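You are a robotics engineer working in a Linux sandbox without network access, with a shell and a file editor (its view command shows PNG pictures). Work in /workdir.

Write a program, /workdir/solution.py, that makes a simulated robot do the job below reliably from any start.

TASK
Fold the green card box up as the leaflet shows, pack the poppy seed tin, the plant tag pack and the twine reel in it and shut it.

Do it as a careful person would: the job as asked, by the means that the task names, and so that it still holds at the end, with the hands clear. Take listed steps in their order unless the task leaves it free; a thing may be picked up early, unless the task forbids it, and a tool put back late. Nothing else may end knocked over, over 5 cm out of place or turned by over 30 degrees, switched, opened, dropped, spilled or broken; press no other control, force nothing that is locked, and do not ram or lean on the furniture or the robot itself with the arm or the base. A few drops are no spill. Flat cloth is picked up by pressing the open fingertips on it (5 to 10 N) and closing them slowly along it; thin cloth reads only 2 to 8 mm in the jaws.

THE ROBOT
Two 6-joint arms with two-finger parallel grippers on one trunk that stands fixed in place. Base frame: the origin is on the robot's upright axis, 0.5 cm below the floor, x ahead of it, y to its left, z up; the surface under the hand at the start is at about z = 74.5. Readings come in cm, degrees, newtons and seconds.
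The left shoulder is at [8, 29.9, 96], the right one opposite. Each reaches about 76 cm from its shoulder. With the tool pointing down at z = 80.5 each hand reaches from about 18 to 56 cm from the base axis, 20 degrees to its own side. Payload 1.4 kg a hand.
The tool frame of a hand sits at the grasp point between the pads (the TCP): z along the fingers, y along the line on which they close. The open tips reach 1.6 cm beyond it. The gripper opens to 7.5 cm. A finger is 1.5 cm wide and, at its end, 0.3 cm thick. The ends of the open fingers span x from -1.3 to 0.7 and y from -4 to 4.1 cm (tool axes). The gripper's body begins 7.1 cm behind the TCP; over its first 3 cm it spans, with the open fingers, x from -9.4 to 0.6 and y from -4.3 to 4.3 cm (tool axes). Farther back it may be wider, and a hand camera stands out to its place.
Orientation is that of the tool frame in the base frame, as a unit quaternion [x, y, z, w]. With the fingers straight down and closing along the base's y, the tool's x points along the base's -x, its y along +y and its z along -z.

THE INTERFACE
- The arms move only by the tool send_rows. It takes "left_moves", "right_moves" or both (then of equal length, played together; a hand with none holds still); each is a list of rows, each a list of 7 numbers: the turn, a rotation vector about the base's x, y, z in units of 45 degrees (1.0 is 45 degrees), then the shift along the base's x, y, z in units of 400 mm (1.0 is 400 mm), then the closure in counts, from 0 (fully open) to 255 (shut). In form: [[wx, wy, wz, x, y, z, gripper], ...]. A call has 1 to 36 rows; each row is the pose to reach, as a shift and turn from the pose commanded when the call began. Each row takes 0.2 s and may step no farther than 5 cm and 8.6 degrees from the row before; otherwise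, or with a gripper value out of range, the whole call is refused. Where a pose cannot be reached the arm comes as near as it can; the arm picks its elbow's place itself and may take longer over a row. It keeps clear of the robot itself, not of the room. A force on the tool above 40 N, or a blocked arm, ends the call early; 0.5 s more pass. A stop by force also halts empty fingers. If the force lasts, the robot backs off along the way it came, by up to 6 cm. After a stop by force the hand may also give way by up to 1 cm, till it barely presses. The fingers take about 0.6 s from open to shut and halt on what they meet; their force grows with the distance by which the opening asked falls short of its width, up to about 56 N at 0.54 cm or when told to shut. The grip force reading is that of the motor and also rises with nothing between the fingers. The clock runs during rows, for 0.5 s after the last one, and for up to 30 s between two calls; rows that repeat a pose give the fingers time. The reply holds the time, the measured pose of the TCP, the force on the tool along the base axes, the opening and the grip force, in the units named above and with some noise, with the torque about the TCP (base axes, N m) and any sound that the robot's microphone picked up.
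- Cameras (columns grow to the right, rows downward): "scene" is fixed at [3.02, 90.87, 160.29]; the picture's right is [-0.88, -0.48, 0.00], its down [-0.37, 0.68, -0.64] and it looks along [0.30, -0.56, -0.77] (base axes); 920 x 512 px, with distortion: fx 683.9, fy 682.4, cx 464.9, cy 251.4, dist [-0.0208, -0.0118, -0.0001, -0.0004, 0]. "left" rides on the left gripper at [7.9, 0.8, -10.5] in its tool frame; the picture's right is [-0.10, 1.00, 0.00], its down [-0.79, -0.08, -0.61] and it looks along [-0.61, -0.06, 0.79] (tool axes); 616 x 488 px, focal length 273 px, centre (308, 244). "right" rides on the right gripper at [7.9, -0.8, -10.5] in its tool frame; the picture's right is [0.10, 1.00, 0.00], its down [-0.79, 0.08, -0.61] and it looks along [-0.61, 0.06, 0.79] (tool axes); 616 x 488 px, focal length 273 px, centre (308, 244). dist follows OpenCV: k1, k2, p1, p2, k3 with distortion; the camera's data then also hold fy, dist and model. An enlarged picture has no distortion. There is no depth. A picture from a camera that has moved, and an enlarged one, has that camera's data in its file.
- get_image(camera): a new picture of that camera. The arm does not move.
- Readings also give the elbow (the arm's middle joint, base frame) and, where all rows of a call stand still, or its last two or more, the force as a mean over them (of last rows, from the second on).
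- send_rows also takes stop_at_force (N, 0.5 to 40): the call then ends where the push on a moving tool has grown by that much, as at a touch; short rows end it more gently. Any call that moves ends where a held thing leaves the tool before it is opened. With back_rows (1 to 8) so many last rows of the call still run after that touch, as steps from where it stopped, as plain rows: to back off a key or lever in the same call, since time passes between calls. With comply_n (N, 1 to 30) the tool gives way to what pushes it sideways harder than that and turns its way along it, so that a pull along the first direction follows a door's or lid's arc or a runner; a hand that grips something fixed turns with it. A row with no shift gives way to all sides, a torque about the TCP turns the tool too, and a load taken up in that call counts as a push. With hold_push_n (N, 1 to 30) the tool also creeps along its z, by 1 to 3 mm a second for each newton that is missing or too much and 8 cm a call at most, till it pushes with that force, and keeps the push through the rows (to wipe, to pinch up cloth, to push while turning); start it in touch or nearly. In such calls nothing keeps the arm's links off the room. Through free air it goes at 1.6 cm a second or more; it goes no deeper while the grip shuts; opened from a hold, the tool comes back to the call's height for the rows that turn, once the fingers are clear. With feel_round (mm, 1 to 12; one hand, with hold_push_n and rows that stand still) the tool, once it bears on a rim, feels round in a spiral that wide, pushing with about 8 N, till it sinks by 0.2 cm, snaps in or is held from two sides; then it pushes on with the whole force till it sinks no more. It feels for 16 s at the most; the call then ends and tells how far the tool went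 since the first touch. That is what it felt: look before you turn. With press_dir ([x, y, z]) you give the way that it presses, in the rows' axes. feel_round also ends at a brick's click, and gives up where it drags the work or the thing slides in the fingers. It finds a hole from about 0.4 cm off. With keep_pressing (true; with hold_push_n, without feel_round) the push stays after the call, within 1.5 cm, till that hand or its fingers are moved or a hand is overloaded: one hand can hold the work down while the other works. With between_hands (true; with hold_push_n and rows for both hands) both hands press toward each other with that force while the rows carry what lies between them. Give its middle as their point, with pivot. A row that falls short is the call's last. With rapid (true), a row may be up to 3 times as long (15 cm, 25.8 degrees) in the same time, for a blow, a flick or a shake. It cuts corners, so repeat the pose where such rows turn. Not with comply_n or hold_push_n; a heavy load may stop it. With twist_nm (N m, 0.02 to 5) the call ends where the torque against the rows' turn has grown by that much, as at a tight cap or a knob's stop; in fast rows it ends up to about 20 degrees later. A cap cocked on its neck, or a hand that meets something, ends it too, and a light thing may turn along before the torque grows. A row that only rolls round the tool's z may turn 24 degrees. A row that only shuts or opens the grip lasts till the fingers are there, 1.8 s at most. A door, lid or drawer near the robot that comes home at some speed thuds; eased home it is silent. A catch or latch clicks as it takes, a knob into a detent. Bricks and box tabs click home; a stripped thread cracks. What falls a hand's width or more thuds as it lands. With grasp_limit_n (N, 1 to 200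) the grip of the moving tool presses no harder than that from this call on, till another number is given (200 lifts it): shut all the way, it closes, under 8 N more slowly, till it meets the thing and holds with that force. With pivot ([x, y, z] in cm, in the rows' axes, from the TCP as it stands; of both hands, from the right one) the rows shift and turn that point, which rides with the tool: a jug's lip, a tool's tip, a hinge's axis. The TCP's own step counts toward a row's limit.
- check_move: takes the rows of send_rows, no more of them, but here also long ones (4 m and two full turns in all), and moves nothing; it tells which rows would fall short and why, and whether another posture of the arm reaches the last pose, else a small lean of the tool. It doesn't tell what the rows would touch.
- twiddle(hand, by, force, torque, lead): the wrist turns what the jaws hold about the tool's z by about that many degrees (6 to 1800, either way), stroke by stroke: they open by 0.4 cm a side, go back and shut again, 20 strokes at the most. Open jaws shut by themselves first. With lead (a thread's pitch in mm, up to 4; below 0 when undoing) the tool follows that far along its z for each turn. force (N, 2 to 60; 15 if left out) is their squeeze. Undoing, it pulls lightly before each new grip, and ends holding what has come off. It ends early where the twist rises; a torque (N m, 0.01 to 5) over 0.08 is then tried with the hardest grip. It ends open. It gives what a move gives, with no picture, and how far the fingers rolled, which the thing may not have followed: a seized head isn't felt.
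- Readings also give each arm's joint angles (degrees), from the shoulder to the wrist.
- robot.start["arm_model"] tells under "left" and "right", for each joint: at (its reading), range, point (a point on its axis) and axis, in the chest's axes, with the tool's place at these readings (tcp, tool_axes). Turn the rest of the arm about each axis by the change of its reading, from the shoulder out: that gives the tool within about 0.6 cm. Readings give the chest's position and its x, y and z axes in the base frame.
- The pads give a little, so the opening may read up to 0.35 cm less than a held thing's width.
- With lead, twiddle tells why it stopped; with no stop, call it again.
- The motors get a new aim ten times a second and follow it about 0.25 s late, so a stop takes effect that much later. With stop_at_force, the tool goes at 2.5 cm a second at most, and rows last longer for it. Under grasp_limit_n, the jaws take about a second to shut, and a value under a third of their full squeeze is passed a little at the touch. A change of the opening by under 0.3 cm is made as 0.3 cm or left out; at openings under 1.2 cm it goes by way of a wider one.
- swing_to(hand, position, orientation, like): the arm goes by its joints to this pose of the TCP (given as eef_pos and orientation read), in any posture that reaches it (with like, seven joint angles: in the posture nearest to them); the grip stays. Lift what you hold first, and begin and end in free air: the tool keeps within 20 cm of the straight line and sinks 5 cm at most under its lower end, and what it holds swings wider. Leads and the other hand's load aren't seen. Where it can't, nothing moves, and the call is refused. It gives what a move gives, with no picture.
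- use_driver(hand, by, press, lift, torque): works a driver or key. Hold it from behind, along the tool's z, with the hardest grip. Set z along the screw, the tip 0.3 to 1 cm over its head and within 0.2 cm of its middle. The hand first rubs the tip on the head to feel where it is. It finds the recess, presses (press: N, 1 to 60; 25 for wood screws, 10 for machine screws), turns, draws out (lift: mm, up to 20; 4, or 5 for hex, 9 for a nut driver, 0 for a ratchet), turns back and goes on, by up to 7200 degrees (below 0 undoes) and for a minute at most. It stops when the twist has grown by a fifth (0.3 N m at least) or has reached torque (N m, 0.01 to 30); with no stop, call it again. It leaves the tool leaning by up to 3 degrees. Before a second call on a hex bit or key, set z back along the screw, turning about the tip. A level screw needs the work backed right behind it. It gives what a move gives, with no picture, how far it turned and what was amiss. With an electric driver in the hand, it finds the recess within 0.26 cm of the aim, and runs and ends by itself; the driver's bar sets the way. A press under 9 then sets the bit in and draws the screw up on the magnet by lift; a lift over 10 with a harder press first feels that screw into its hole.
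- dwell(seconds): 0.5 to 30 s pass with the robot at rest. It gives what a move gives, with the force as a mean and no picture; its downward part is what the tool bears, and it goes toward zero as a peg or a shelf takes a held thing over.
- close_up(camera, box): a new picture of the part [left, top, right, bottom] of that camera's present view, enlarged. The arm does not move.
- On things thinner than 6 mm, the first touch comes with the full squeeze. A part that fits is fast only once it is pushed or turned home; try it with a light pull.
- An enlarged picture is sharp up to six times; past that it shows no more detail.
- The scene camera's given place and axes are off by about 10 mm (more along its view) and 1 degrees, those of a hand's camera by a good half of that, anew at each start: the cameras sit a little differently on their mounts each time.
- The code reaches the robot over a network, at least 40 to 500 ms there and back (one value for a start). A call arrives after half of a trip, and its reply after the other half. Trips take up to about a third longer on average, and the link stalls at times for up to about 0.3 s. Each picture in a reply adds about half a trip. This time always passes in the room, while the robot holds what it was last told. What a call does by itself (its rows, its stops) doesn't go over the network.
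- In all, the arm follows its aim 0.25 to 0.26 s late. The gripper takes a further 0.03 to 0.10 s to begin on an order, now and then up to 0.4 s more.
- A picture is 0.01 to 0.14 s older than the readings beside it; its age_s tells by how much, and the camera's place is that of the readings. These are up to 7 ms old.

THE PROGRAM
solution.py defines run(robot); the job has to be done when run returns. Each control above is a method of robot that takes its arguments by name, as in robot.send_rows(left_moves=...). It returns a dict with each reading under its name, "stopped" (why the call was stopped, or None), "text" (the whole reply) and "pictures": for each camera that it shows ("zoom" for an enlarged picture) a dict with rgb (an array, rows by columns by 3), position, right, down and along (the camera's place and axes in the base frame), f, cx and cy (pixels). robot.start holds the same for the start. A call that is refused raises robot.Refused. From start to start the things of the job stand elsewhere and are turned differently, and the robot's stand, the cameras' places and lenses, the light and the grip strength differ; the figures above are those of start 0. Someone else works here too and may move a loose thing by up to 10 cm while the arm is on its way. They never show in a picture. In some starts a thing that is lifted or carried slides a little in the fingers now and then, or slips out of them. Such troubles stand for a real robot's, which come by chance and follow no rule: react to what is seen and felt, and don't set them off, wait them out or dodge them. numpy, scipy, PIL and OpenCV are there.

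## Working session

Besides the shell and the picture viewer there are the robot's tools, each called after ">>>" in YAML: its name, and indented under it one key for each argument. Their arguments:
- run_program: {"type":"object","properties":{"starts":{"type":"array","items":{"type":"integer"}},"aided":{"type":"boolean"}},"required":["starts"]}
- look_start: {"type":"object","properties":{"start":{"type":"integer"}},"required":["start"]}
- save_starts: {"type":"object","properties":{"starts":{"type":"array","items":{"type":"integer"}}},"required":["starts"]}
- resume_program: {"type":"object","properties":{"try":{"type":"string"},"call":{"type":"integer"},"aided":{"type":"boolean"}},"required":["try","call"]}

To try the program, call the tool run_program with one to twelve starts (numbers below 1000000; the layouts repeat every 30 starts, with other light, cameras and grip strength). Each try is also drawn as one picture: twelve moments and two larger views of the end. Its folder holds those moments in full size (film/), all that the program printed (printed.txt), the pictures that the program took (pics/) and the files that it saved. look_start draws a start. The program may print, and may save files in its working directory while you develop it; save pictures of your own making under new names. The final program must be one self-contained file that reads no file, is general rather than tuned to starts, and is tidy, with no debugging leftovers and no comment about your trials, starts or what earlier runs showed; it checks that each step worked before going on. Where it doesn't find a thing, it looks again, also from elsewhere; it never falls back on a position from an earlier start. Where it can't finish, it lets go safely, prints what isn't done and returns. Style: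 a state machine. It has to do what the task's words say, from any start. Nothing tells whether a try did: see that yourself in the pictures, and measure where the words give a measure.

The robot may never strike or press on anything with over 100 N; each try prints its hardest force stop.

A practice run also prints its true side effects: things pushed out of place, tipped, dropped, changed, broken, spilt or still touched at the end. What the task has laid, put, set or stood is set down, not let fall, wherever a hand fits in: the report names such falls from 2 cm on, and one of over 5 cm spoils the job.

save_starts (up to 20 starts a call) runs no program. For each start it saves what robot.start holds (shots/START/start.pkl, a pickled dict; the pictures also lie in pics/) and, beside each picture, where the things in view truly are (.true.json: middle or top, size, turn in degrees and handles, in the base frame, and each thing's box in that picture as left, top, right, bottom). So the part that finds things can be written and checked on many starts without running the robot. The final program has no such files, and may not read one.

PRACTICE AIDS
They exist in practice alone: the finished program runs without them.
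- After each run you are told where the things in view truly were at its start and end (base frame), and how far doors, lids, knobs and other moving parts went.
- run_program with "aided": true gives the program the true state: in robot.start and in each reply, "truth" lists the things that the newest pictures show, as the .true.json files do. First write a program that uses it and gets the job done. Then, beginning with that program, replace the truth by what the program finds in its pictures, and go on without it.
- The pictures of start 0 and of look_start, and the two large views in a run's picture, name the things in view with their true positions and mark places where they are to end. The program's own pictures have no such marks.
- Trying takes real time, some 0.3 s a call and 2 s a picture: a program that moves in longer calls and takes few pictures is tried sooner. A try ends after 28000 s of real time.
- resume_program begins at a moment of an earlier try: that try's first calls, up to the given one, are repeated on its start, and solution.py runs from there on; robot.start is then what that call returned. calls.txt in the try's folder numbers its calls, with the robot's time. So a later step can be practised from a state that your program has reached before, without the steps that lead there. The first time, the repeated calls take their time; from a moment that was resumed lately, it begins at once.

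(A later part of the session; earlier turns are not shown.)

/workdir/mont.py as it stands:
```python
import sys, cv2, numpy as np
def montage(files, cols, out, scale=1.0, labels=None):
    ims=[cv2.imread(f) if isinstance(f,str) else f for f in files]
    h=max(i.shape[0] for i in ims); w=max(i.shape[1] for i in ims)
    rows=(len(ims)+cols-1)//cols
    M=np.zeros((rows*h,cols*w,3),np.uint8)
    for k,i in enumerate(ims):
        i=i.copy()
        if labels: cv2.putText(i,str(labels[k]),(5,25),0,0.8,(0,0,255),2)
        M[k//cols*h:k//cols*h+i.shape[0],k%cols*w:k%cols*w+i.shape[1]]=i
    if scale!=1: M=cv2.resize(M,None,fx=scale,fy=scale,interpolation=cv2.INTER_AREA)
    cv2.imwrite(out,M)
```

View /workdir/m.png

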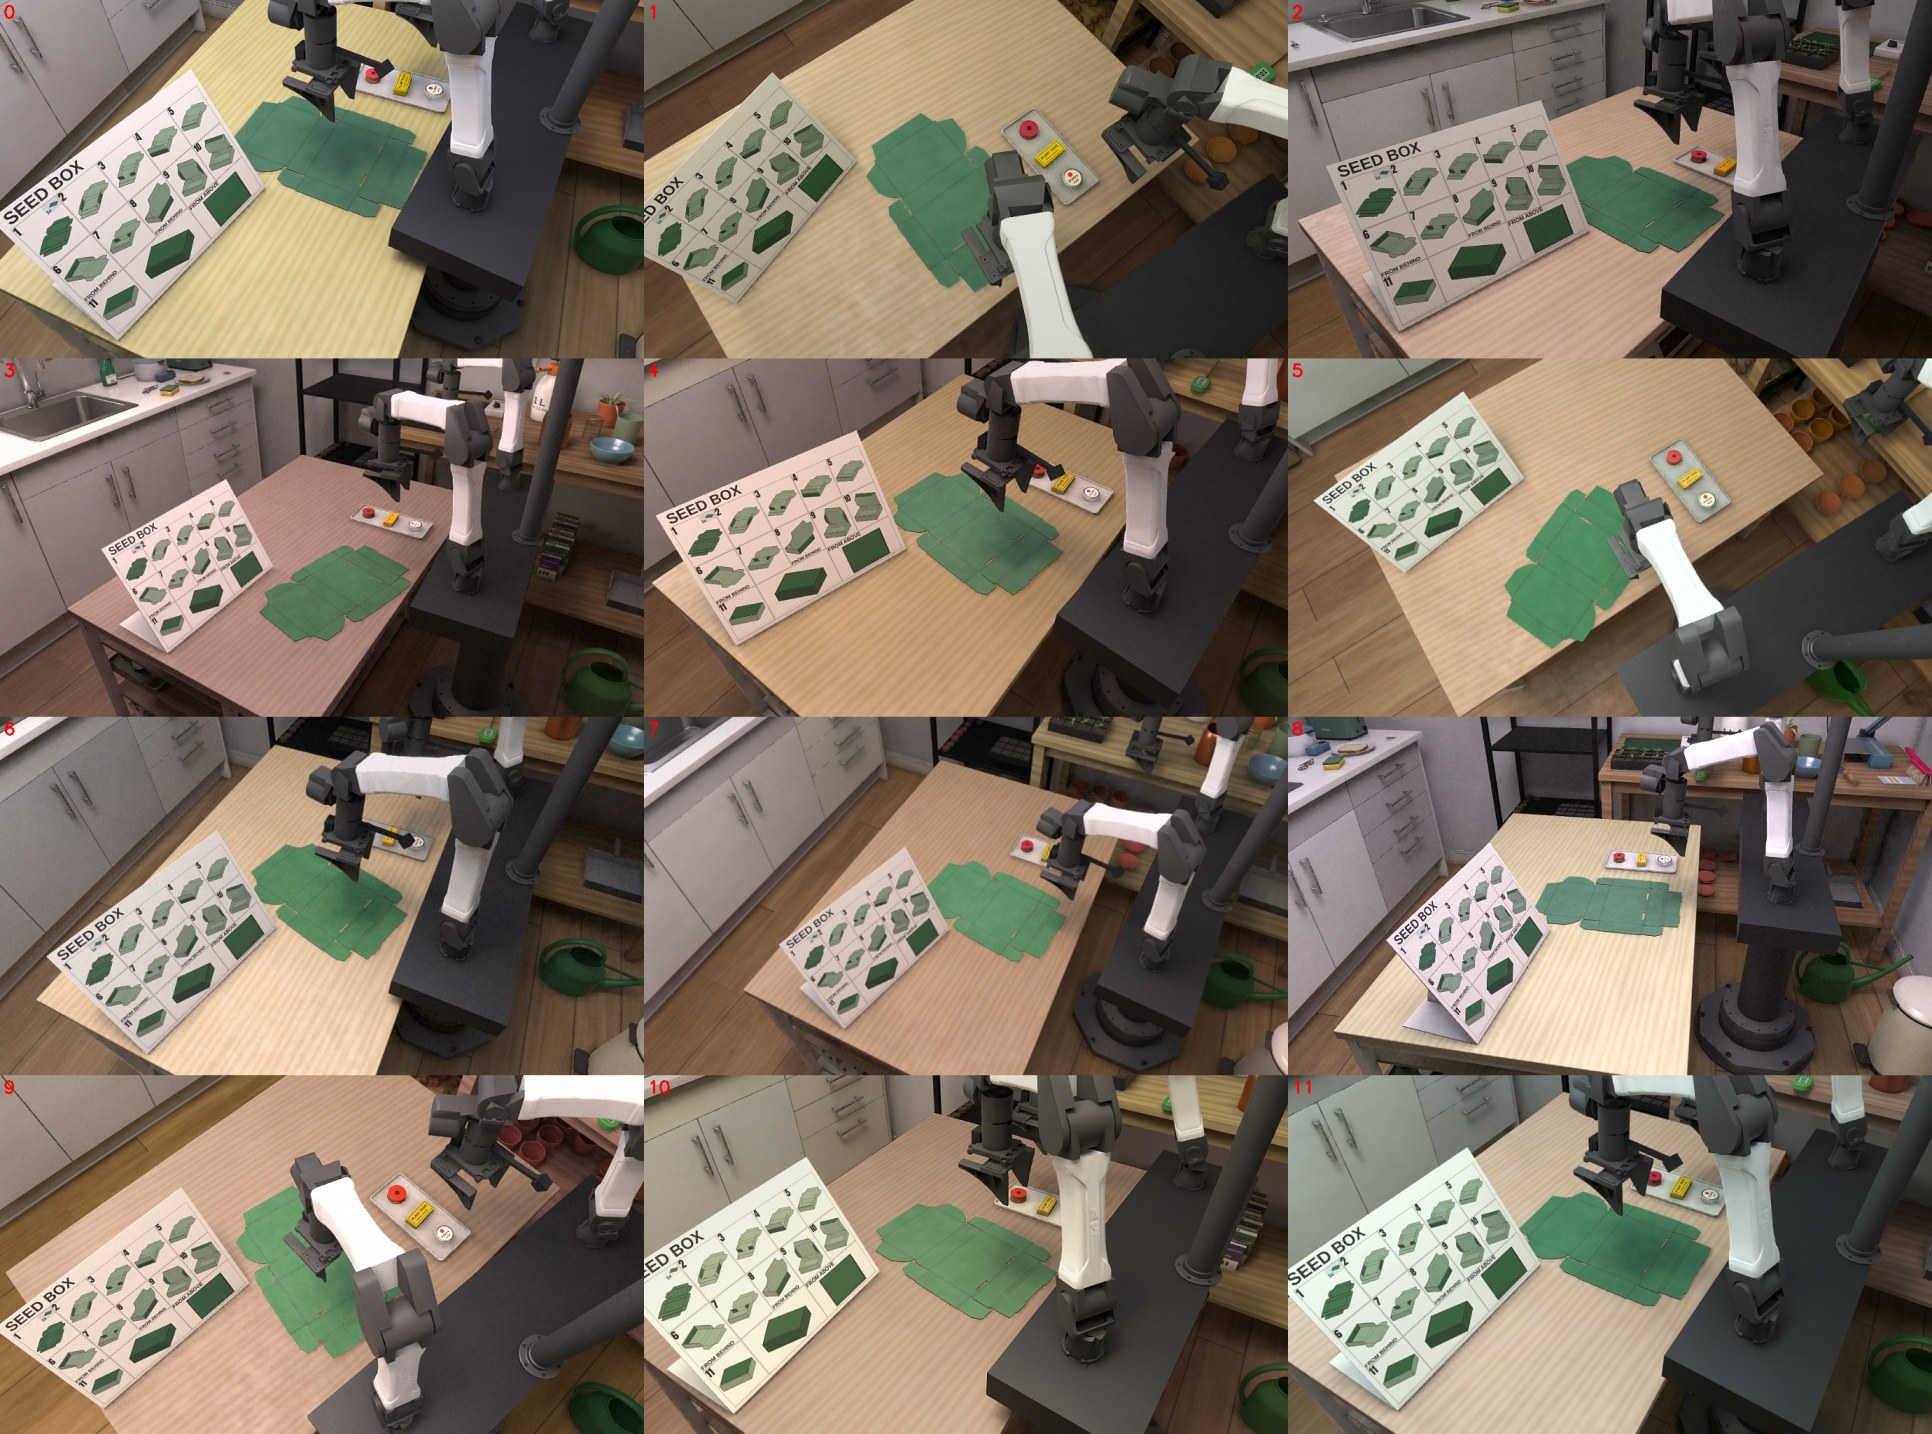

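```bash
cd /workdir; python3 -c "
from mont import *
montage([f'shots/{i}/pics/000_scene.png' for i in range(12,30)],3,'m.png',0.62,list(range(12,30)))
"
python3 - <<'E'
import json,pickle
for i in range(40):
    T={}
    for c in ['scene','left','right']:
        for t in json.load(open(f'shots/{i}/pics/000_{c}.true.json'))['things']: T[t['name']]=t
    d=pickle.load(open(f'shots/{i}/start.pkl','rb'))
    print(i, [ (k[:8],T[k]['centre'],T[k]['size'],T[k]['yaw']) for k in ['green card box','goods tray','poppy seed tin','plant tag pack','twine reel'] if k in T], [k for k in T if not k.startswith(('green','goods','poppy','plant tag','twine'))])
E
cat > solution.py <<'E'
def run(robot):
    for box in ([0,100,380,490],[0,220,190,400],[110,150,260,300],[190,110,340,260],[70,300,220,460],[150,230,300,380],[230,170,380,330],[330,120,630,320]):
        r=robot.close_up(camera="scene", box=box)
        print(r["text"])
        print({k:(v if k!='rgb' else v.shape) for k,v in r["pictures"]["zoom"].items()})
E
```

```text
0 [('green ca', [35.3, 22.9, 74.6], [19.3, 13.3, 0.3], -87.0), ('goods tr', [33.9, -5.9, 75.0], [12.4, 25.6, 1.1], -83.0), ('poppy se', [25.6, -6.9, 75.9], [4.9, 4.9, 2.0], -83.0), ('plant ta', [33.9, -5.9, 75.8], [7.6, 3.4, 1.9], -79.0), ('twine re', [42.2, -5.0, 75.9], [4.2, 4.2, 2.1], -83.0)] []
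1 [('green ca', [48.8, 17.5, 73.6], [19.3, 13.3, 0.3], -85.0), ('goods tr', [49.4, -8.5, 74.0], [11.3, 25.1, 1.2], -85.0), ('poppy se', [41.2, -9.2, 74.7], [4.9, 4.9, 1.8], -85.0), ('plant ta', [49.4, -8.5, 74.7], [7.3, 3.3, 1.8], -81.0), ('twine re', [57.5, -7.9, 74.9], [4.6, 4.6, 2.2], -85.0)] []
2 [('green ca', [40.4, 12.1, 75.1], [19.3, 13.3, 0.3], -95.0), ('goods tr', [31.8, -13.7, 75.5], [11.7, 26.6, 1.1], -96.0), ('poppy se', [23.1, -12.8, 76.2], [4.5, 4.5, 1.8], -96.0), ('plant ta', [31.8, -13.7, 76.3], [7.3, 3.3, 1.9], -92.0), ('twine re', [40.4, -14.6, 76.3], [4.4, 4.4, 1.9], -96.0)] []
3 [('green ca', [39.2, 28.5, 75.0], [19.3, 13.3, 0.3], -19.0), ('poppy se', [31.1, -6.5, 76.2], [4.6, 4.6, 1.8], -93.0), ('plant ta', [39.9, -7.1, 76.1], [7.0, 3.2, 1.7], -89.0), ('twine re', [48.8, -7.6, 76.2], [4.5, 4.5, 1.9], -93.0)] ['moisture meter', 'seedling tray']
4 [('green ca', [45.6, 27.3, 73.5], [19.3, 13.3, 0.3], -94.0), ('poppy se', [33.5, -1.8, 74.6], [4.4, 4.4, 1.8], -86.0), ('plant ta', [41.8, -1.1, 74.6], [7.9, 3.6, 1.7], -82.0), ('twine re', [50.1, -0.5, 74.7], [4.4, 4.4, 1.9], -86.0)] ['moisture meter', 'seedling tray']
5 [('green ca', [47.1, 33.2, 74.5], [19.3, 13.3, 0.3], 25.0), ('poppy se', [42.0, -1.9, 75.6], [4.8, 4.8, 1.8], -87.0), ('plant ta', [49.9, -1.5, 75.7], [6.9, 3.1, 1.9], -83.0), ('twine re', [57.9, -1.1, 75.7], [4.1, 4.1, 2.1], -87.0)] ['moisture meter']
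6 [('green ca', [37.8, 21.5, 74.8], [19.3, 13.3, 0.3], -105.0), ('goods tr', [33.5, -8.8, 75.3], [11.2, 25.4, 1.1], -89.0), ('poppy se', [25.2, -8.9, 76.1], [5.1, 5.1, 2.0], -89.0), ('plant ta', [33.5, -8.8, 76.0], [7.3, 3.3, 1.8], -85.0), ('twine re', [41.8, -8.7, 76.1], [4.7, 4.7, 2.0], -89.0)] []
7 [('green ca', [50.1, 26.8, 74.4], [19.3, 13.3, 0.3], -94.0), ('poppy se', [41.1, -3.1, 75.6], [4.9, 4.9, 2.0], -86.0), ('plant ta', [49.0, -2.5, 75.5], [7.2, 3.3, 1.8], -82.0), ('twine re', [56.9, -1.9, 75.7], [4.3, 4.3, 2.1], -86.0)] ['moisture meter', 'copper watering jug']
8 [('green ca', [49.3, 24.3, 73.5], [19.3, 13.3, 0.3], -87.0), ('poppy se', [41.2, -2.2, 74.7], [5.1, 5.1, 2.0], -87.0), ('plant ta', [49.3, -1.7, 74.7], [6.9, 3.1, 1.9], -83.0), ('twine re', [57.3, -1.2, 74.7], [4.1, 4.1, 2.0], -87.0)] ['moisture meter', 'copper watering jug']
9 [('green ca', [38.9, 20.1, 73.6], [19.3, 13.3, 0.3], -96.0), ('goods tr', [37.5, -9.4, 74.0], [11.8, 24.7, 1.2], -86.0), ('poppy se', [29.4, -10.0, 74.8], [4.6, 4.6, 1.9], -86.0), ('plant ta', [37.5, -9.4, 74.7], [7.5, 3.4, 1.7], -82.0), ('twine re', [45.6, -8.9, 74.8], [4.7, 4.7, 1.9], -86.0)] []
10 [('green ca', [40.0, 11.5, 73.4], [19.3, 13.3, 0.3], -95.0), ('goods tr', [36.4, -16.7, 73.9], [12.0, 26.7, 1.2], -86.0), ('poppy se', [27.7, -17.3, 74.6], [4.9, 4.9, 2.0], -86.0), ('plant ta', [36.4, -16.7, 74.5], [7.3, 3.3, 1.7], -82.0), ('twine re', [45.1, -16.1, 74.7], [4.5, 4.5, 2.1], -86.0)] []
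11 [('green ca', [40.2, 14.0, 73.9], [19.3, 13.3, 0.3], -86.0), ('goods tr', [40.5, -12.0, 74.3], [12.3, 24.9, 1.1], -86.0), ('poppy se', [32.4, -12.6, 75.1], [4.7, 4.7, 1.8], -86.0), ('plant ta', [40.5, -12.0, 75.0], [7.9, 3.6, 1.7], -82.0), ('twine re', [48.6, -11.4, 75.2], [4.3, 4.3, 2.2], -86.0)] []
12 [('green ca', [47.4, 20.6, 73.6], [19.3, 13.3, 0.3], -107.0), ('goods tr', [42.4, -9.4, 74.1], [12.1, 26.7, 1.2], -90.0), ('poppy se', [33.6, -9.4, 74.9], [5.2, 5.2, 2.0], -90.0), ('plant ta', [42.4, -9.4, 74.8], [7.1, 3.2, 1.9], -86.0), ('twine re', [51.1, -9.3, 74.9], [4.1, 4.1, 2.0], -90.0)] []
13 [('green ca', [48.3, 27.3, 74.4], [19.3, 13.3, 0.3], -101.0), ('poppy se', [35.2, -4.3, 75.5], [5.2, 5.2, 1.8], -83.0), ('plant ta', [44.1, -3.3, 75.5], [7.9, 3.6, 1.7], -79.0), ('twine re', [53.0, -2.2, 75.7], [4.5, 4.5, 2.2], -83.0)] ['moisture meter', 'seedling tray']
14 [('green ca', [44.4, 12.4, 73.2], [19.3, 13.3, 0.3], -91.0), ('goods tr', [42.7, -16.0, 73.7], [12.4, 27.6, 1.2], -86.0), ('poppy se', [33.7, -16.6, 74.4], [4.5, 4.5, 1.8], -86.0), ('plant ta', [42.7, -16.0, 74.4], [7.1, 3.2, 1.9], -82.0), ('twine re', [51.8, -15.3, 74.6], [4.3, 4.3, 2.1], -86.0)] []
15 [('green ca', [44.6, 17.6, 73.7], [19.3, 13.3, 0.3], -99.0), ('poppy se', [28.9, -8.6, 74.9], [4.9, 4.9, 1.8], -93.0), ('plant ta', [37.8, -9.0, 74.8], [7.2, 3.3, 1.7], -89.0), ('twine re', [46.6, -9.4, 74.9], [4.3, 4.3, 1.9], -93.0)] ['moisture meter', 'seedling tray', 'copper watering jug']
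16 [('green ca', [44.9, 21.7, 73.7], [19.3, 13.3, 0.3], -96.0), ('goods tr', [41.6, -6.2, 74.1], [12.3, 26.2, 1.2], -92.0), ('poppy se', [33.1, -6.0, 74.9], [4.5, 4.5, 1.9], -92.0), ('plant ta', [41.6, -6.2, 74.8], [7.9, 3.6, 1.9], -88.0), ('twine re', [50.2, -6.5, 74.9], [4.5, 4.5, 2.0], -92.0)] []
17 [('green ca', [41.9, 22.7, 74.2], [19.3, 13.3, 0.3], -90.0), ('poppy se', [33.4, -6.0, 75.4], [4.9, 4.9, 2.0], -84.0), ('plant ta', [41.6, -5.2, 75.3], [7.5, 3.4, 1.7], -80.0), ('twine re', [49.8, -4.4, 75.5], [4.4, 4.4, 2.1], -84.0)] ['moisture meter', 'seedling tray']
18 [('green ca', [41.2, 8.8, 75.0], [19.3, 13.3, 0.3], -92.0), ('goods tr', [39.7, -19.0, 75.5], [12.3, 24.6, 1.3], -86.0), ('poppy se', [31.7, -19.6, 76.2], [4.8, 4.8, 1.8], -86.0), ('plant ta', [39.7, -19.0, 76.3], [7.4, 3.4, 1.9], -82.0), ('twine re', [47.7, -18.4, 76.3], [4.1, 4.1, 2.0], -86.0)] []
19 [('green ca', [34.8, 25.5, 74.8], [19.3, 13.3, 0.3], -97.0), ('plant ta', [31.1, -2.6, 75.9], [7.3, 3.3, 1.8], -81.0), ('twine re', [39.6, -1.8, 76.0], [4.7, 4.7, 1.9], -85.0)] ['moisture meter', 'seedling tray']
20 [('green ca', [42.8, 18.6, 73.5], [19.3, 13.3, 0.3], -98.0), ('goods tr', [35.6, -8.2, 74.0], [11.3, 26.0, 1.2], -91.0), ('poppy se', [27.1, -8.0, 74.7], [4.7, 4.7, 1.9], -91.0), ('plant ta', [35.6, -8.2, 74.6], [7.8, 3.5, 1.7], -87.0), ('twine re', [44.1, -8.4, 74.8], [4.6, 4.6, 2.1], -91.0)] []
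21 [('green ca', [43.7, 16.5, 74.0], [19.3, 13.3, 0.3], -91.0), ('goods tr', [38.7, -10.3, 74.4], [12.0, 26.1, 1.1], -90.0), ('poppy se', [30.1, -10.3, 75.3], [5.0, 5.0, 2.0], -90.0), ('plant ta', [38.7, -10.3, 75.1], [8.1, 3.7, 1.7], -86.0), ('twine re', [47.2, -10.2, 75.2], [4.2, 4.2, 1.9], -90.0)] []
22 [('green ca', [42.4, 11.8, 74.7], [19.3, 13.3, 0.3], -115.0), ('goods tr', [35.3, -16.5, 75.2], [12.8, 27.7, 1.1], -92.0), ('poppy se', [26.2, -16.3, 76.0], [4.6, 4.6, 2.0], -92.0), ('plant ta', [35.3, -16.5, 75.9], [7.7, 3.5, 1.9], -88.0), ('twine re', [44.4, -16.8, 76.0], [4.4, 4.4, 2.1], -92.0)] []
23 [('green ca', [44.2, 19.5, 74.1], [19.3, 13.3, 0.3], -88.0), ('poppy se', [36.4, -10.4, 75.3], [4.5, 4.5, 2.0], -84.0), ('plant ta', [44.8, -9.5, 75.2], [7.4, 3.3, 1.7], -80.0), ('twine re', [53.2, -8.6, 75.4], [4.2, 4.2, 2.0], -84.0)] ['moisture meter', 'copper watering jug']
24 [('green ca', [48.7, 17.5, 74.5], [19.3, 13.3, 0.3], -105.0), ('poppy se', [32.3, -9.6, 75.7], [5.1, 5.1, 1.8], -94.0), ('plant ta', [41.4, -10.3, 75.7], [7.2, 3.3, 1.8], -90.0), ('twine re', [50.6, -11.0, 75.7], [4.2, 4.2, 1.9], -94.0)] ['moisture meter', 'seedling tray']
25 [('green ca', [32.9, 21.2, 75.0], [19.3, 13.3, 0.3], -85.0), ('goods tr', [33.6, -4.8, 75.5], [12.9, 24.5, 1.3], -85.0), ('poppy se', [25.6, -5.5, 76.1], [4.5, 4.5, 1.8], -85.0), ('plant ta', [33.6, -4.8, 76.1], [7.8, 3.5, 1.7], -81.0), ('twine re', [41.6, -4.1, 76.3], [4.6, 4.6, 2.0], -85.0)] []
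26 [('green ca', [43.7, 12.6, 74.4], [19.3, 13.3, 0.3], -87.0), ('goods tr', [43.6, -13.4, 74.9], [11.7, 24.6, 1.2], -87.0), ('poppy se', [35.6, -13.9, 75.7], [4.6, 4.6, 1.9], -87.0), ('plant ta', [43.6, -13.4, 75.6], [7.7, 3.5, 1.7], -83.0), ('twine re', [51.6, -13.0, 75.7], [4.3, 4.3, 2.0], -87.0)] []
27 [('green ca', [48.7, 7.3, 74.6], [19.3, 13.3, 0.3], -97.0), ('goods tr', [42.0, -21.2, 75.1], [12.8, 24.5, 1.2], -94.0), ('poppy se', [34.0, -20.6, 75.8], [4.7, 4.7, 1.8], -94.0), ('plant ta', [42.0, -21.2, 75.8], [7.2, 3.3, 1.9], -90.0), ('twine re', [50.0, -21.7, 75.8], [4.8, 4.8, 1.9], -94.0)] []
28 [('green ca', [40.0, 6.4, 75.0], [19.3, 13.3, 0.3], -91.0), ('goods tr', [36.7, -20.7, 75.4], [11.7, 26.2, 1.1], -92.0), ('poppy se', [28.1, -20.3, 76.2], [4.9, 4.9, 1.9], -92.0), ('plant ta', [36.7, -20.7, 76.1], [7.0, 3.2, 1.9], -88.0), ('twine re', [45.2, -21.0, 76.2], [4.1, 4.1, 1.9], -92.0)] []
29 [('green ca', [43.4, 13.9, 74.0], [19.3, 13.3, 0.3], -88.0), ('goods tr', [39.6, -12.9, 74.5], [12.3, 28.0, 1.2], -91.0), ('poppy se', [30.5, -12.7, 75.2], [4.7, 4.7, 1.9], -91.0), ('plant ta', [39.6, -12.9, 75.1], [8.1, 3.7, 1.7], -87.0), ('twine re', [48.7, -13.0, 75.3], [4.1, 4.1, 2.1], -91.0)] []
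30 [('green ca', [35.3, 22.8, 74.6], [19.3, 13.3, 0.3], -87.0), ('goods tr', [33.9, -5.9, 75.0], [12.4, 25.6, 1.1], -83.0), ('poppy se', [25.6, -6.9, 75.9], [4.9, 4.9, 2.0], -83.0), ('plant ta', [33.9, -5.9, 75.8], [7.6, 3.4, 1.9], -79.0), ('twine re', [42.2, -5.0, 75.9], [4.2, 4.2, 2.1], -83.0)] []
31 [('green ca', [48.7, 17.5, 73.6], [19.3, 13.3, 0.3], -85.0), ('poppy se', [41.2, -9.2, 74.7], [4.9, 4.9, 1.8], -85.0), ('plant ta', [49.4, -8.5, 74.7], [7.3, 3.3, 1.8], -81.0), ('twine re', [57.5, -7.8, 74.9], [4.6, 4.6, 2.2], -85.0)] ['moisture meter', 'seedling tray']
32 [('green ca', [40.4, 12.1, 75.1], [19.3, 13.3, 0.3], -95.0), ('goods tr', [31.8, -13.7, 75.5], [11.7, 26.6, 1.1], -96.0), ('poppy se', [23.1, -12.8, 76.2], [4.5, 4.5, 1.8], -96.0), ('plant ta', [31.8, -13.7, 76.3], [7.3, 3.3, 1.9], -92.0), ('twine re', [40.4, -14.6, 76.3], [4.4, 4.4, 1.9], -96.0)] []
33 [('green ca', [39.2, 28.5, 75.0], [19.3, 13.3, 0.3], -19.0), ('goods tr', [39.9, -7.1, 75.5], [11.3, 27.1, 1.2], -93.0), ('poppy se', [31.1, -6.5, 76.2], [4.6, 4.6, 1.8], -93.0), ('plant ta', [39.9, -7.1, 76.1], [7.0, 3.2, 1.7], -89.0), ('twine re', [48.8, -7.6, 76.2], [4.5, 4.5, 1.9], -93.0)] []
34 [('green ca', [45.6, 27.3, 73.5], [19.3, 13.3, 0.3], -94.0), ('poppy se', [33.5, -1.8, 74.6], [4.4, 4.4, 1.8], -86.0), ('plant ta', [41.8, -1.1, 74.6], [7.9, 3.6, 1.7], -82.0), ('twine re', [50.1, -0.5, 74.7], [4.4, 4.4, 1.9], -86.0)] ['moisture meter', 'seedling tray']
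35 [('green ca', [47.1, 33.2, 74.5], [19.3, 13.3, 0.3], 25.0), ('poppy se', [42.0, -1.9, 75.6], [4.8, 4.8, 1.8], -87.0), ('plant ta', [49.9, -1.5, 75.7], [6.9, 3.1, 1.9], -83.0), ('twine re', [57.9, -1.1, 75.7], [4.1, 4.1, 2.1], -87.0)] ['moisture meter']
36 [('green ca', [37.8, 21.5, 74.8], [19.3, 13.3, 0.3], -105.0), ('goods tr', [33.5, -8.8, 75.3], [11.2, 25.4, 1.1], -89.0), ('poppy se', [25.2, -8.9, 76.1], [5.1, 5.1, 2.0], -89.0), ('plant ta', [33.5, -8.8, 76.0], [7.3, 3.3, 1.8], -85.0), ('twine re', [41.8, -8.7, 76.1], [4.7, 4.7, 2.0], -89.0)] []
37 [('green ca', [50.1, 26.8, 74.4], [19.3, 13.3, 0.3], -94.0), ('poppy se', [41.1, -3.1, 75.6], [4.9, 4.9, 2.0], -86.0), ('plant ta', [49.0, -2.5, 75.5], [7.2, 3.3, 1.8], -82.0), ('twine re', [56.9, -1.9, 75.7], [4.3, 4.3, 2.1], -86.0)] ['moisture meter', 'copper watering jug']
38 [('green ca', [49.3, 24.3, 73.5], [19.3, 13.3, 0.3], -87.0), ('goods tr', [49.3, -1.7, 73.9], [12.3, 24.6, 1.2], -87.0), ('poppy se', [41.2, -2.2, 74.7], [5.1, 5.1, 2.0], -87.0), ('plant ta', [49.3, -1.7, 74.7], [6.9, 3.1, 1.9], -83.0), ('twine re', [57.3, -1.2, 74.7], [4.1, 4.1, 2.0], -87.0)] ['moisture meter']
39 [('green ca', [38.9, 20.1, 73.6], [19.3, 13.3, 0.3], -96.0), ('goods tr', [37.5, -9.4, 74.0], [11.8, 24.7, 1.2], -86.0), ('poppy se', [29.4, -10.0, 74.8], [4.6, 4.6, 1.9], -86.0), ('plant ta', [37.5, -9.4, 74.7], [7.5, 3.4, 1.7], -82.0), ('twine re', [45.6, -8.9, 74.8], [4.7, 4.7, 1.9], -86.0)] []
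```

View /workdir/m.png

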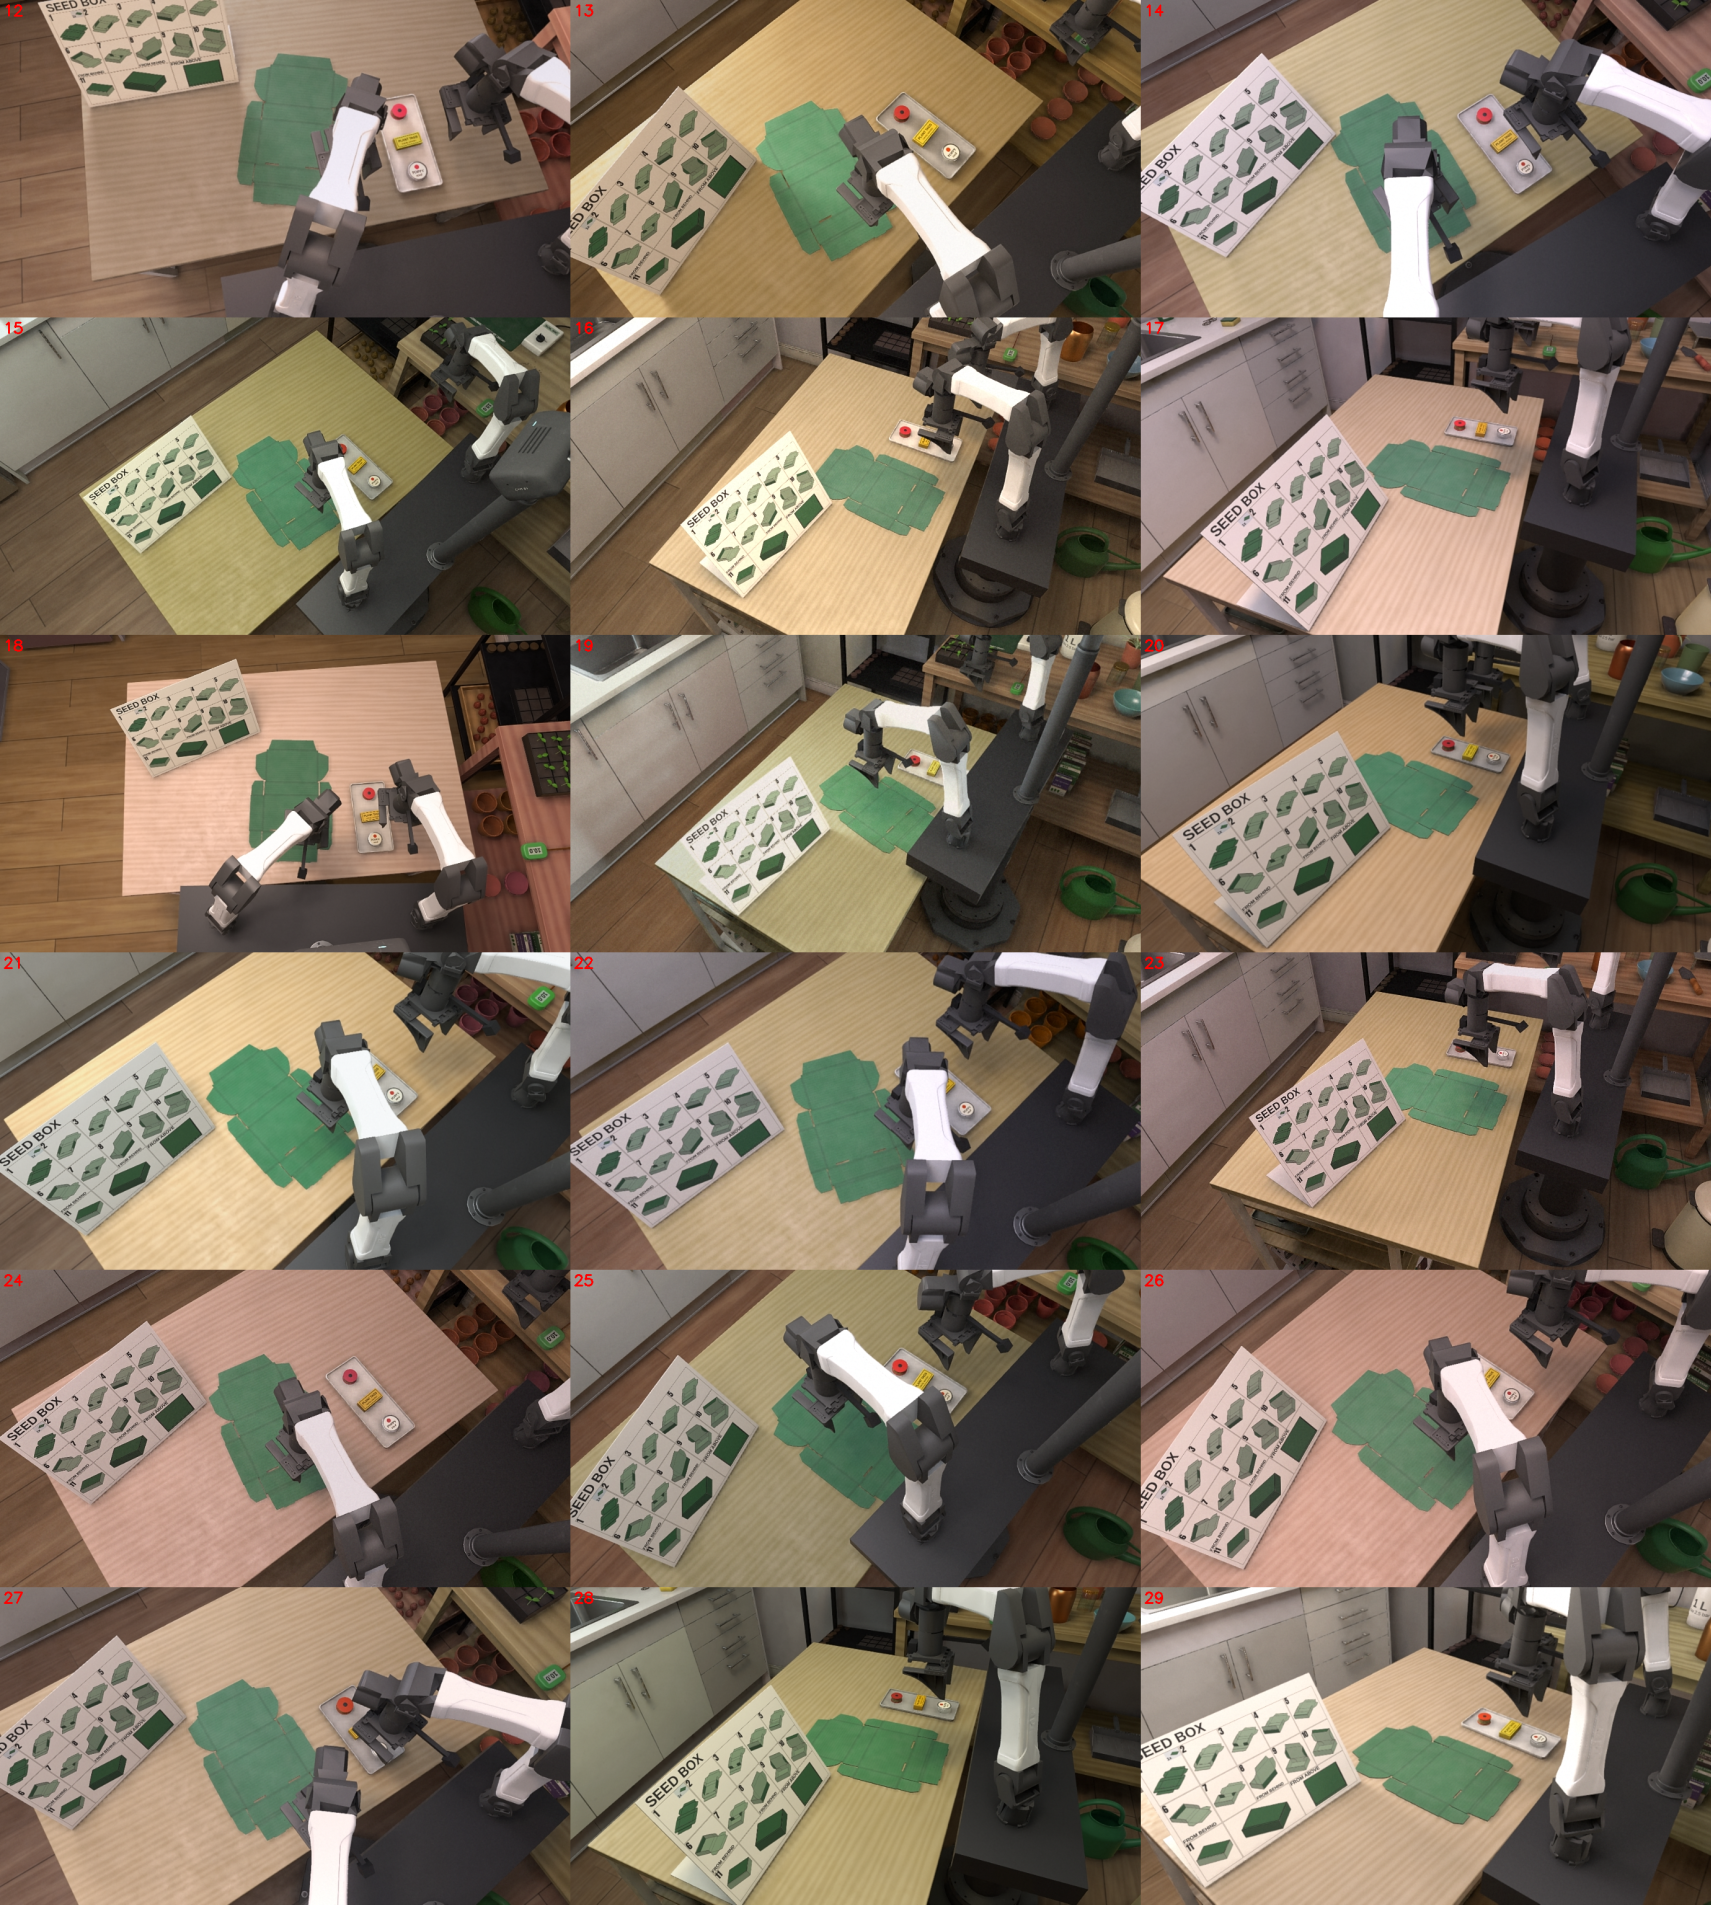

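>>> run_program:
  starts: [0]
  aided: true

```text
start 0: the program ran to its end; ended at 2 s after 8 calls; force stops 0; side effects: none; picture: runs/003_start0/film.png
truly, at the start (base frame, cm): green card box middle [35.3, 22.9, 74.6], turned -87.0 degrees; poppy seed tin middle [25.6, -6.9, 75.9], turned -83.0 degrees; green card box inside top [35.5, 22.9, 74.8], turned -87.0 degrees; plant tag pack middle [33.9, -5.9, 75.8], turned -79.0 degrees; twine reel middle [42.2, -5.0, 75.9], turned -83.0 degrees; green card box left side middle [34.6, 34.9, 74.6], turned to 0.0 degrees (shut 90.0, open 0.0); goods tray middle [33.9, -5.9, 75.0], turned -83.0 degrees; green card box front wall middle [26.3, 22.3, 74.6], turned to -0.0 degrees (shut 90.0, open 0.0); green card box back wall middle [44.3, 23.4, 74.6], turned to -0.0 degrees (shut 90.0, open 0.0); green card box left front ear middle [25.4, 34.3, 74.6], turned to -0.0 degrees (shut 90.0, open 0.0); green card box left back ear middle [43.6, 35.4, 74.6], turned to 0.0 degrees (shut 90.0, open 0.0); green card box wall top middle [23.6, 22.1, 74.6], turned to -0.0 degrees (shut 90.0, open 0.0); green card box right front ear middle [26.8, 10.3, 74.6], turned to -0.0 degrees (shut 90.0, open 0.0); green card box inner wall middle [21.0, 22.0, 74.6], turned to 0.0 degrees (shut 90.0, open 0.0); green card box right side middle [36.1, 10.9, 74.6], turned to 0.0 degrees (shut 90.0, open 0.0); green card box lid middle [52.8, 23.9, 74.6], turned to -0.0 degrees (shut 90.0, open 0.0)
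truly, at the end (base frame, cm): green card box middle [35.3, 22.9, 74.6], turned -87.0 degrees; poppy seed tin middle [25.6, -6.9, 75.9], turned -83.0 degrees; green card box inside top [35.5, 22.9, 74.8], turned -87.0 degrees; plant tag pack middle [33.9, -5.9, 75.8], turned -79.0 degrees; twine reel middle [42.2, -5.0, 75.9], turned -83.0 degrees; green card box left side middle [34.6, 34.9, 74.6], turned to 0.0 degrees (shut 90.0, open 0.0); goods tray middle [33.9, -5.9, 75.0], turned -83.0 degrees; green card box front wall middle [26.3, 22.3, 74.6], turned to -0.0 degrees (shut 90.0, open 0.0); green card box back wall middle [44.3, 23.4, 74.6], turned to -0.0 degrees (shut 90.0, open 0.0); green card box left front ear middle [25.4, 34.3, 74.6], turned to -0.0 degrees (shut 90.0, open 0.0); green card box left back ear middle [43.6, 35.4, 74.6], turned to 0.0 degrees (shut 90.0, open 0.0); green card box wall top middle [23.6, 22.1, 74.6], turned to -0.0 degrees (shut 90.0, open 0.0); green card box right front ear middle [26.8, 10.3, 74.6], turned to -0.0 degrees (shut 90.0, open 0.0); green card box inner wall middle [21.0, 22.0, 74.6], turned to 0.0 degrees (shut 90.0, open 0.0); green card box right side middle [36.1, 10.9, 74.6], turned to 0.0 degrees (shut 90.0, open 0.0); green card box lid middle [52.8, 23.9, 74.6], turned to -0.0 degrees (shut 90.0, open 0.0)
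truly, parts that move: green card box left side turns from 90 (shut) to 0 (open) degrees: 0 at the start, 0 to 0 on the way, 0 at the end; green card box front wall turns from 90 (shut) to 0 (open) degrees: -0 at the start, -0 to -0 on the way, -0 at the end; green card box back wall turns from 90 (shut) to 0 (open) degrees: -0 at the start, -0 to -0 on the way, -0 at the end; green card box left front ear turns from 90 (shut) to 0 (open) degrees: -0 at the start, -0 to -0 on the way, -0 at the end; green card box left back ear turns from 90 (shut) to 0 (open) degrees: 0 at the start, 0 to 0 on the way, 0 at the end; green card box wall top turns from 90 (shut) to 0 (open) degrees: -0 at the start, -0 to -0 on the way, -0 at the end; green card box right front ear turns from 90 (shut) to 0 (open) degrees: -0 at the start, -0 to -0 on the way, -0 at the end; green card box inner wall turns from 90 (shut) to 0 (open) degrees: 0 at the start, 0 to 0 on the way, 0 at the end
1.29 times; it has an f, cx and cy of its own
{'position': array([  3.02,  90.87, 160.29]), 'right': array([-0.8799, -0.4751,  0.    ]), 'down': array([-0.3661,  0.6779, -0.6375]), 'along': array([ 0.3029, -0.561 , -0.7704]), 'f': 880.6, 'cx': 617.2, 'cy': 198.0, 'age_s': 0.078, 'rgb': (511, 920, 3)}
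2.80 times; it has an f, cx and cy of its own
{'position': array([  3.02,  90.87, 160.29]), 'right': array([-0.8799, -0.4751,  0.    ]), 'down': array([-0.3661,  0.6779, -0.6375]), 'along': array([ 0.3029, -0.561 , -0.7704]), 'f': 1912.4, 'cx': 1340.5, 'cy': 88.8, 'age_s': 0.088, 'rgb': (511, 920, 3)}
3.38 times; it has an f, cx and cy of its own
{'position': array([  3.02,  90.87, 160.29]), 'right': array([-0.8799, -0.4751,  0.    ]), 'down': array([-0.3661,  0.6779, -0.6375]), 'along': array([ 0.3029, -0.561 , -0.7704]), 'f': 2310.1, 'cx': 1409.8, 'cy': 345.5, 'age_s': 0.09, 'rgb': (511, 920, 3)}
3.39 times; it has an f, cx and cy of its own
{'position': array([  3.02,  90.87, 160.29]), 'right': array([-0.8799, -0.4751,  0.    ]), 'down': array([-0.3661,  0.6779, -0.6375]), 'along': array([ 0.3029, -0.561 , -0.7704]), 'f': 2315.2, 'cx': 1138.6, 'cy': 481.7, 'age_s': 0.093, 'rgb': (511, 920, 3)}
3.14 times; it has an f, cx and cy of its own
{'position': array([  3.02,  90.87, 160.29]), 'right': array([-0.8799, -0.4751,  0.    ]), 'down': array([-0.3661,  0.6779, -0.6375]), 'along': array([ 0.3029, -0.561 , -0.7704]), 'f': 2150.3, 'cx': 1473.5, 'cy': -153.8, 'age_s': 0.082, 'rgb': (511, 920, 3)}
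3.38 times; it has an f, cx and cy of its own
{'position': array([  3.02,  90.87, 160.29]), 'right': array([-0.8799, -0.4751,  0.    ]), 'down': array([-0.3661,  0.6779, -0.6375]), 'along': array([ 0.3029, -0.561 , -0.7704]), 'f': 2312.6, 'cx': 1274.2, 'cy': 72.8, 'age_s': 0.071, 'rgb': (511, 920, 3)}
3.18 times; it has an f, cx and cy of its own
{'position': array([  3.02,  90.87, 160.29]), 'right': array([-0.8799, -0.4751,  0.    ]), 'down': array([-0.3661,  0.6779, -0.6375]), 'along': array([ 0.3029, -0.561 , -0.7704]), 'f': 2173.7, 'cx': 969.2, 'cy': 259.9, 'age_s': 0.074, 'rgb': (511, 920, 3)}
2.54 times; it has an f, cx and cy of its own
{'position': array([  3.02,  90.87, 160.29]), 'right': array([-0.8799, -0.4751,  0.    ]), 'down': array([-0.3661,  0.6779, -0.6375]), 'along': array([ 0.3029, -0.561 , -0.7704]), 'f': 1740.4, 'cx': 421.2, 'cy': 335.9, 'age_s': 0.086, 'rgb': (511, 920, 3)}
```

```bash
cd /workdir; ls -R runs | head -60; cat runs/003_start0/calls.txt; python3 -c "
from mont import *
import glob
f=sorted(glob.glob('runs/003_start0/pics/*zoom*.png'))
montage(f,2,'m.png',1)
"
```

```text
runs:
003_start0

runs/003_start0:
calls.txt
film
film.png
pics
printed.txt
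solution.py

runs/003_start0/film:
00_0s.png
01_0s.png
02_0s.png
03_0s.png
04_0s.png
05_0s.png
06_2s.png
07_2s.png
08_2s.png
09_2s.png
10_2s.png
11_2s.png

runs/003_start0/pics:
000_left.json
000_left.png
000_right.json
000_right.png
000_scene.json
000_scene.png
001_zoom.json
001_zoom.png
002_zoom.json
002_zoom.png
003_zoom.json
003_zoom.png
004_zoom.json
004_zoom.png
005_zoom.json
005_zoom.png
006_zoom.json
006_zoom.png
007_zoom.json
007_zoom.png
008_zoom.json
008_zoom.png
1 0.1 s close_up
2 0.4 s close_up
3 0.7 s close_up
4 1.0 s close_up
5 1.3 s close_up
6 1.6 s close_up
7 1.8 s close_up
8 2.1 s close_up
```

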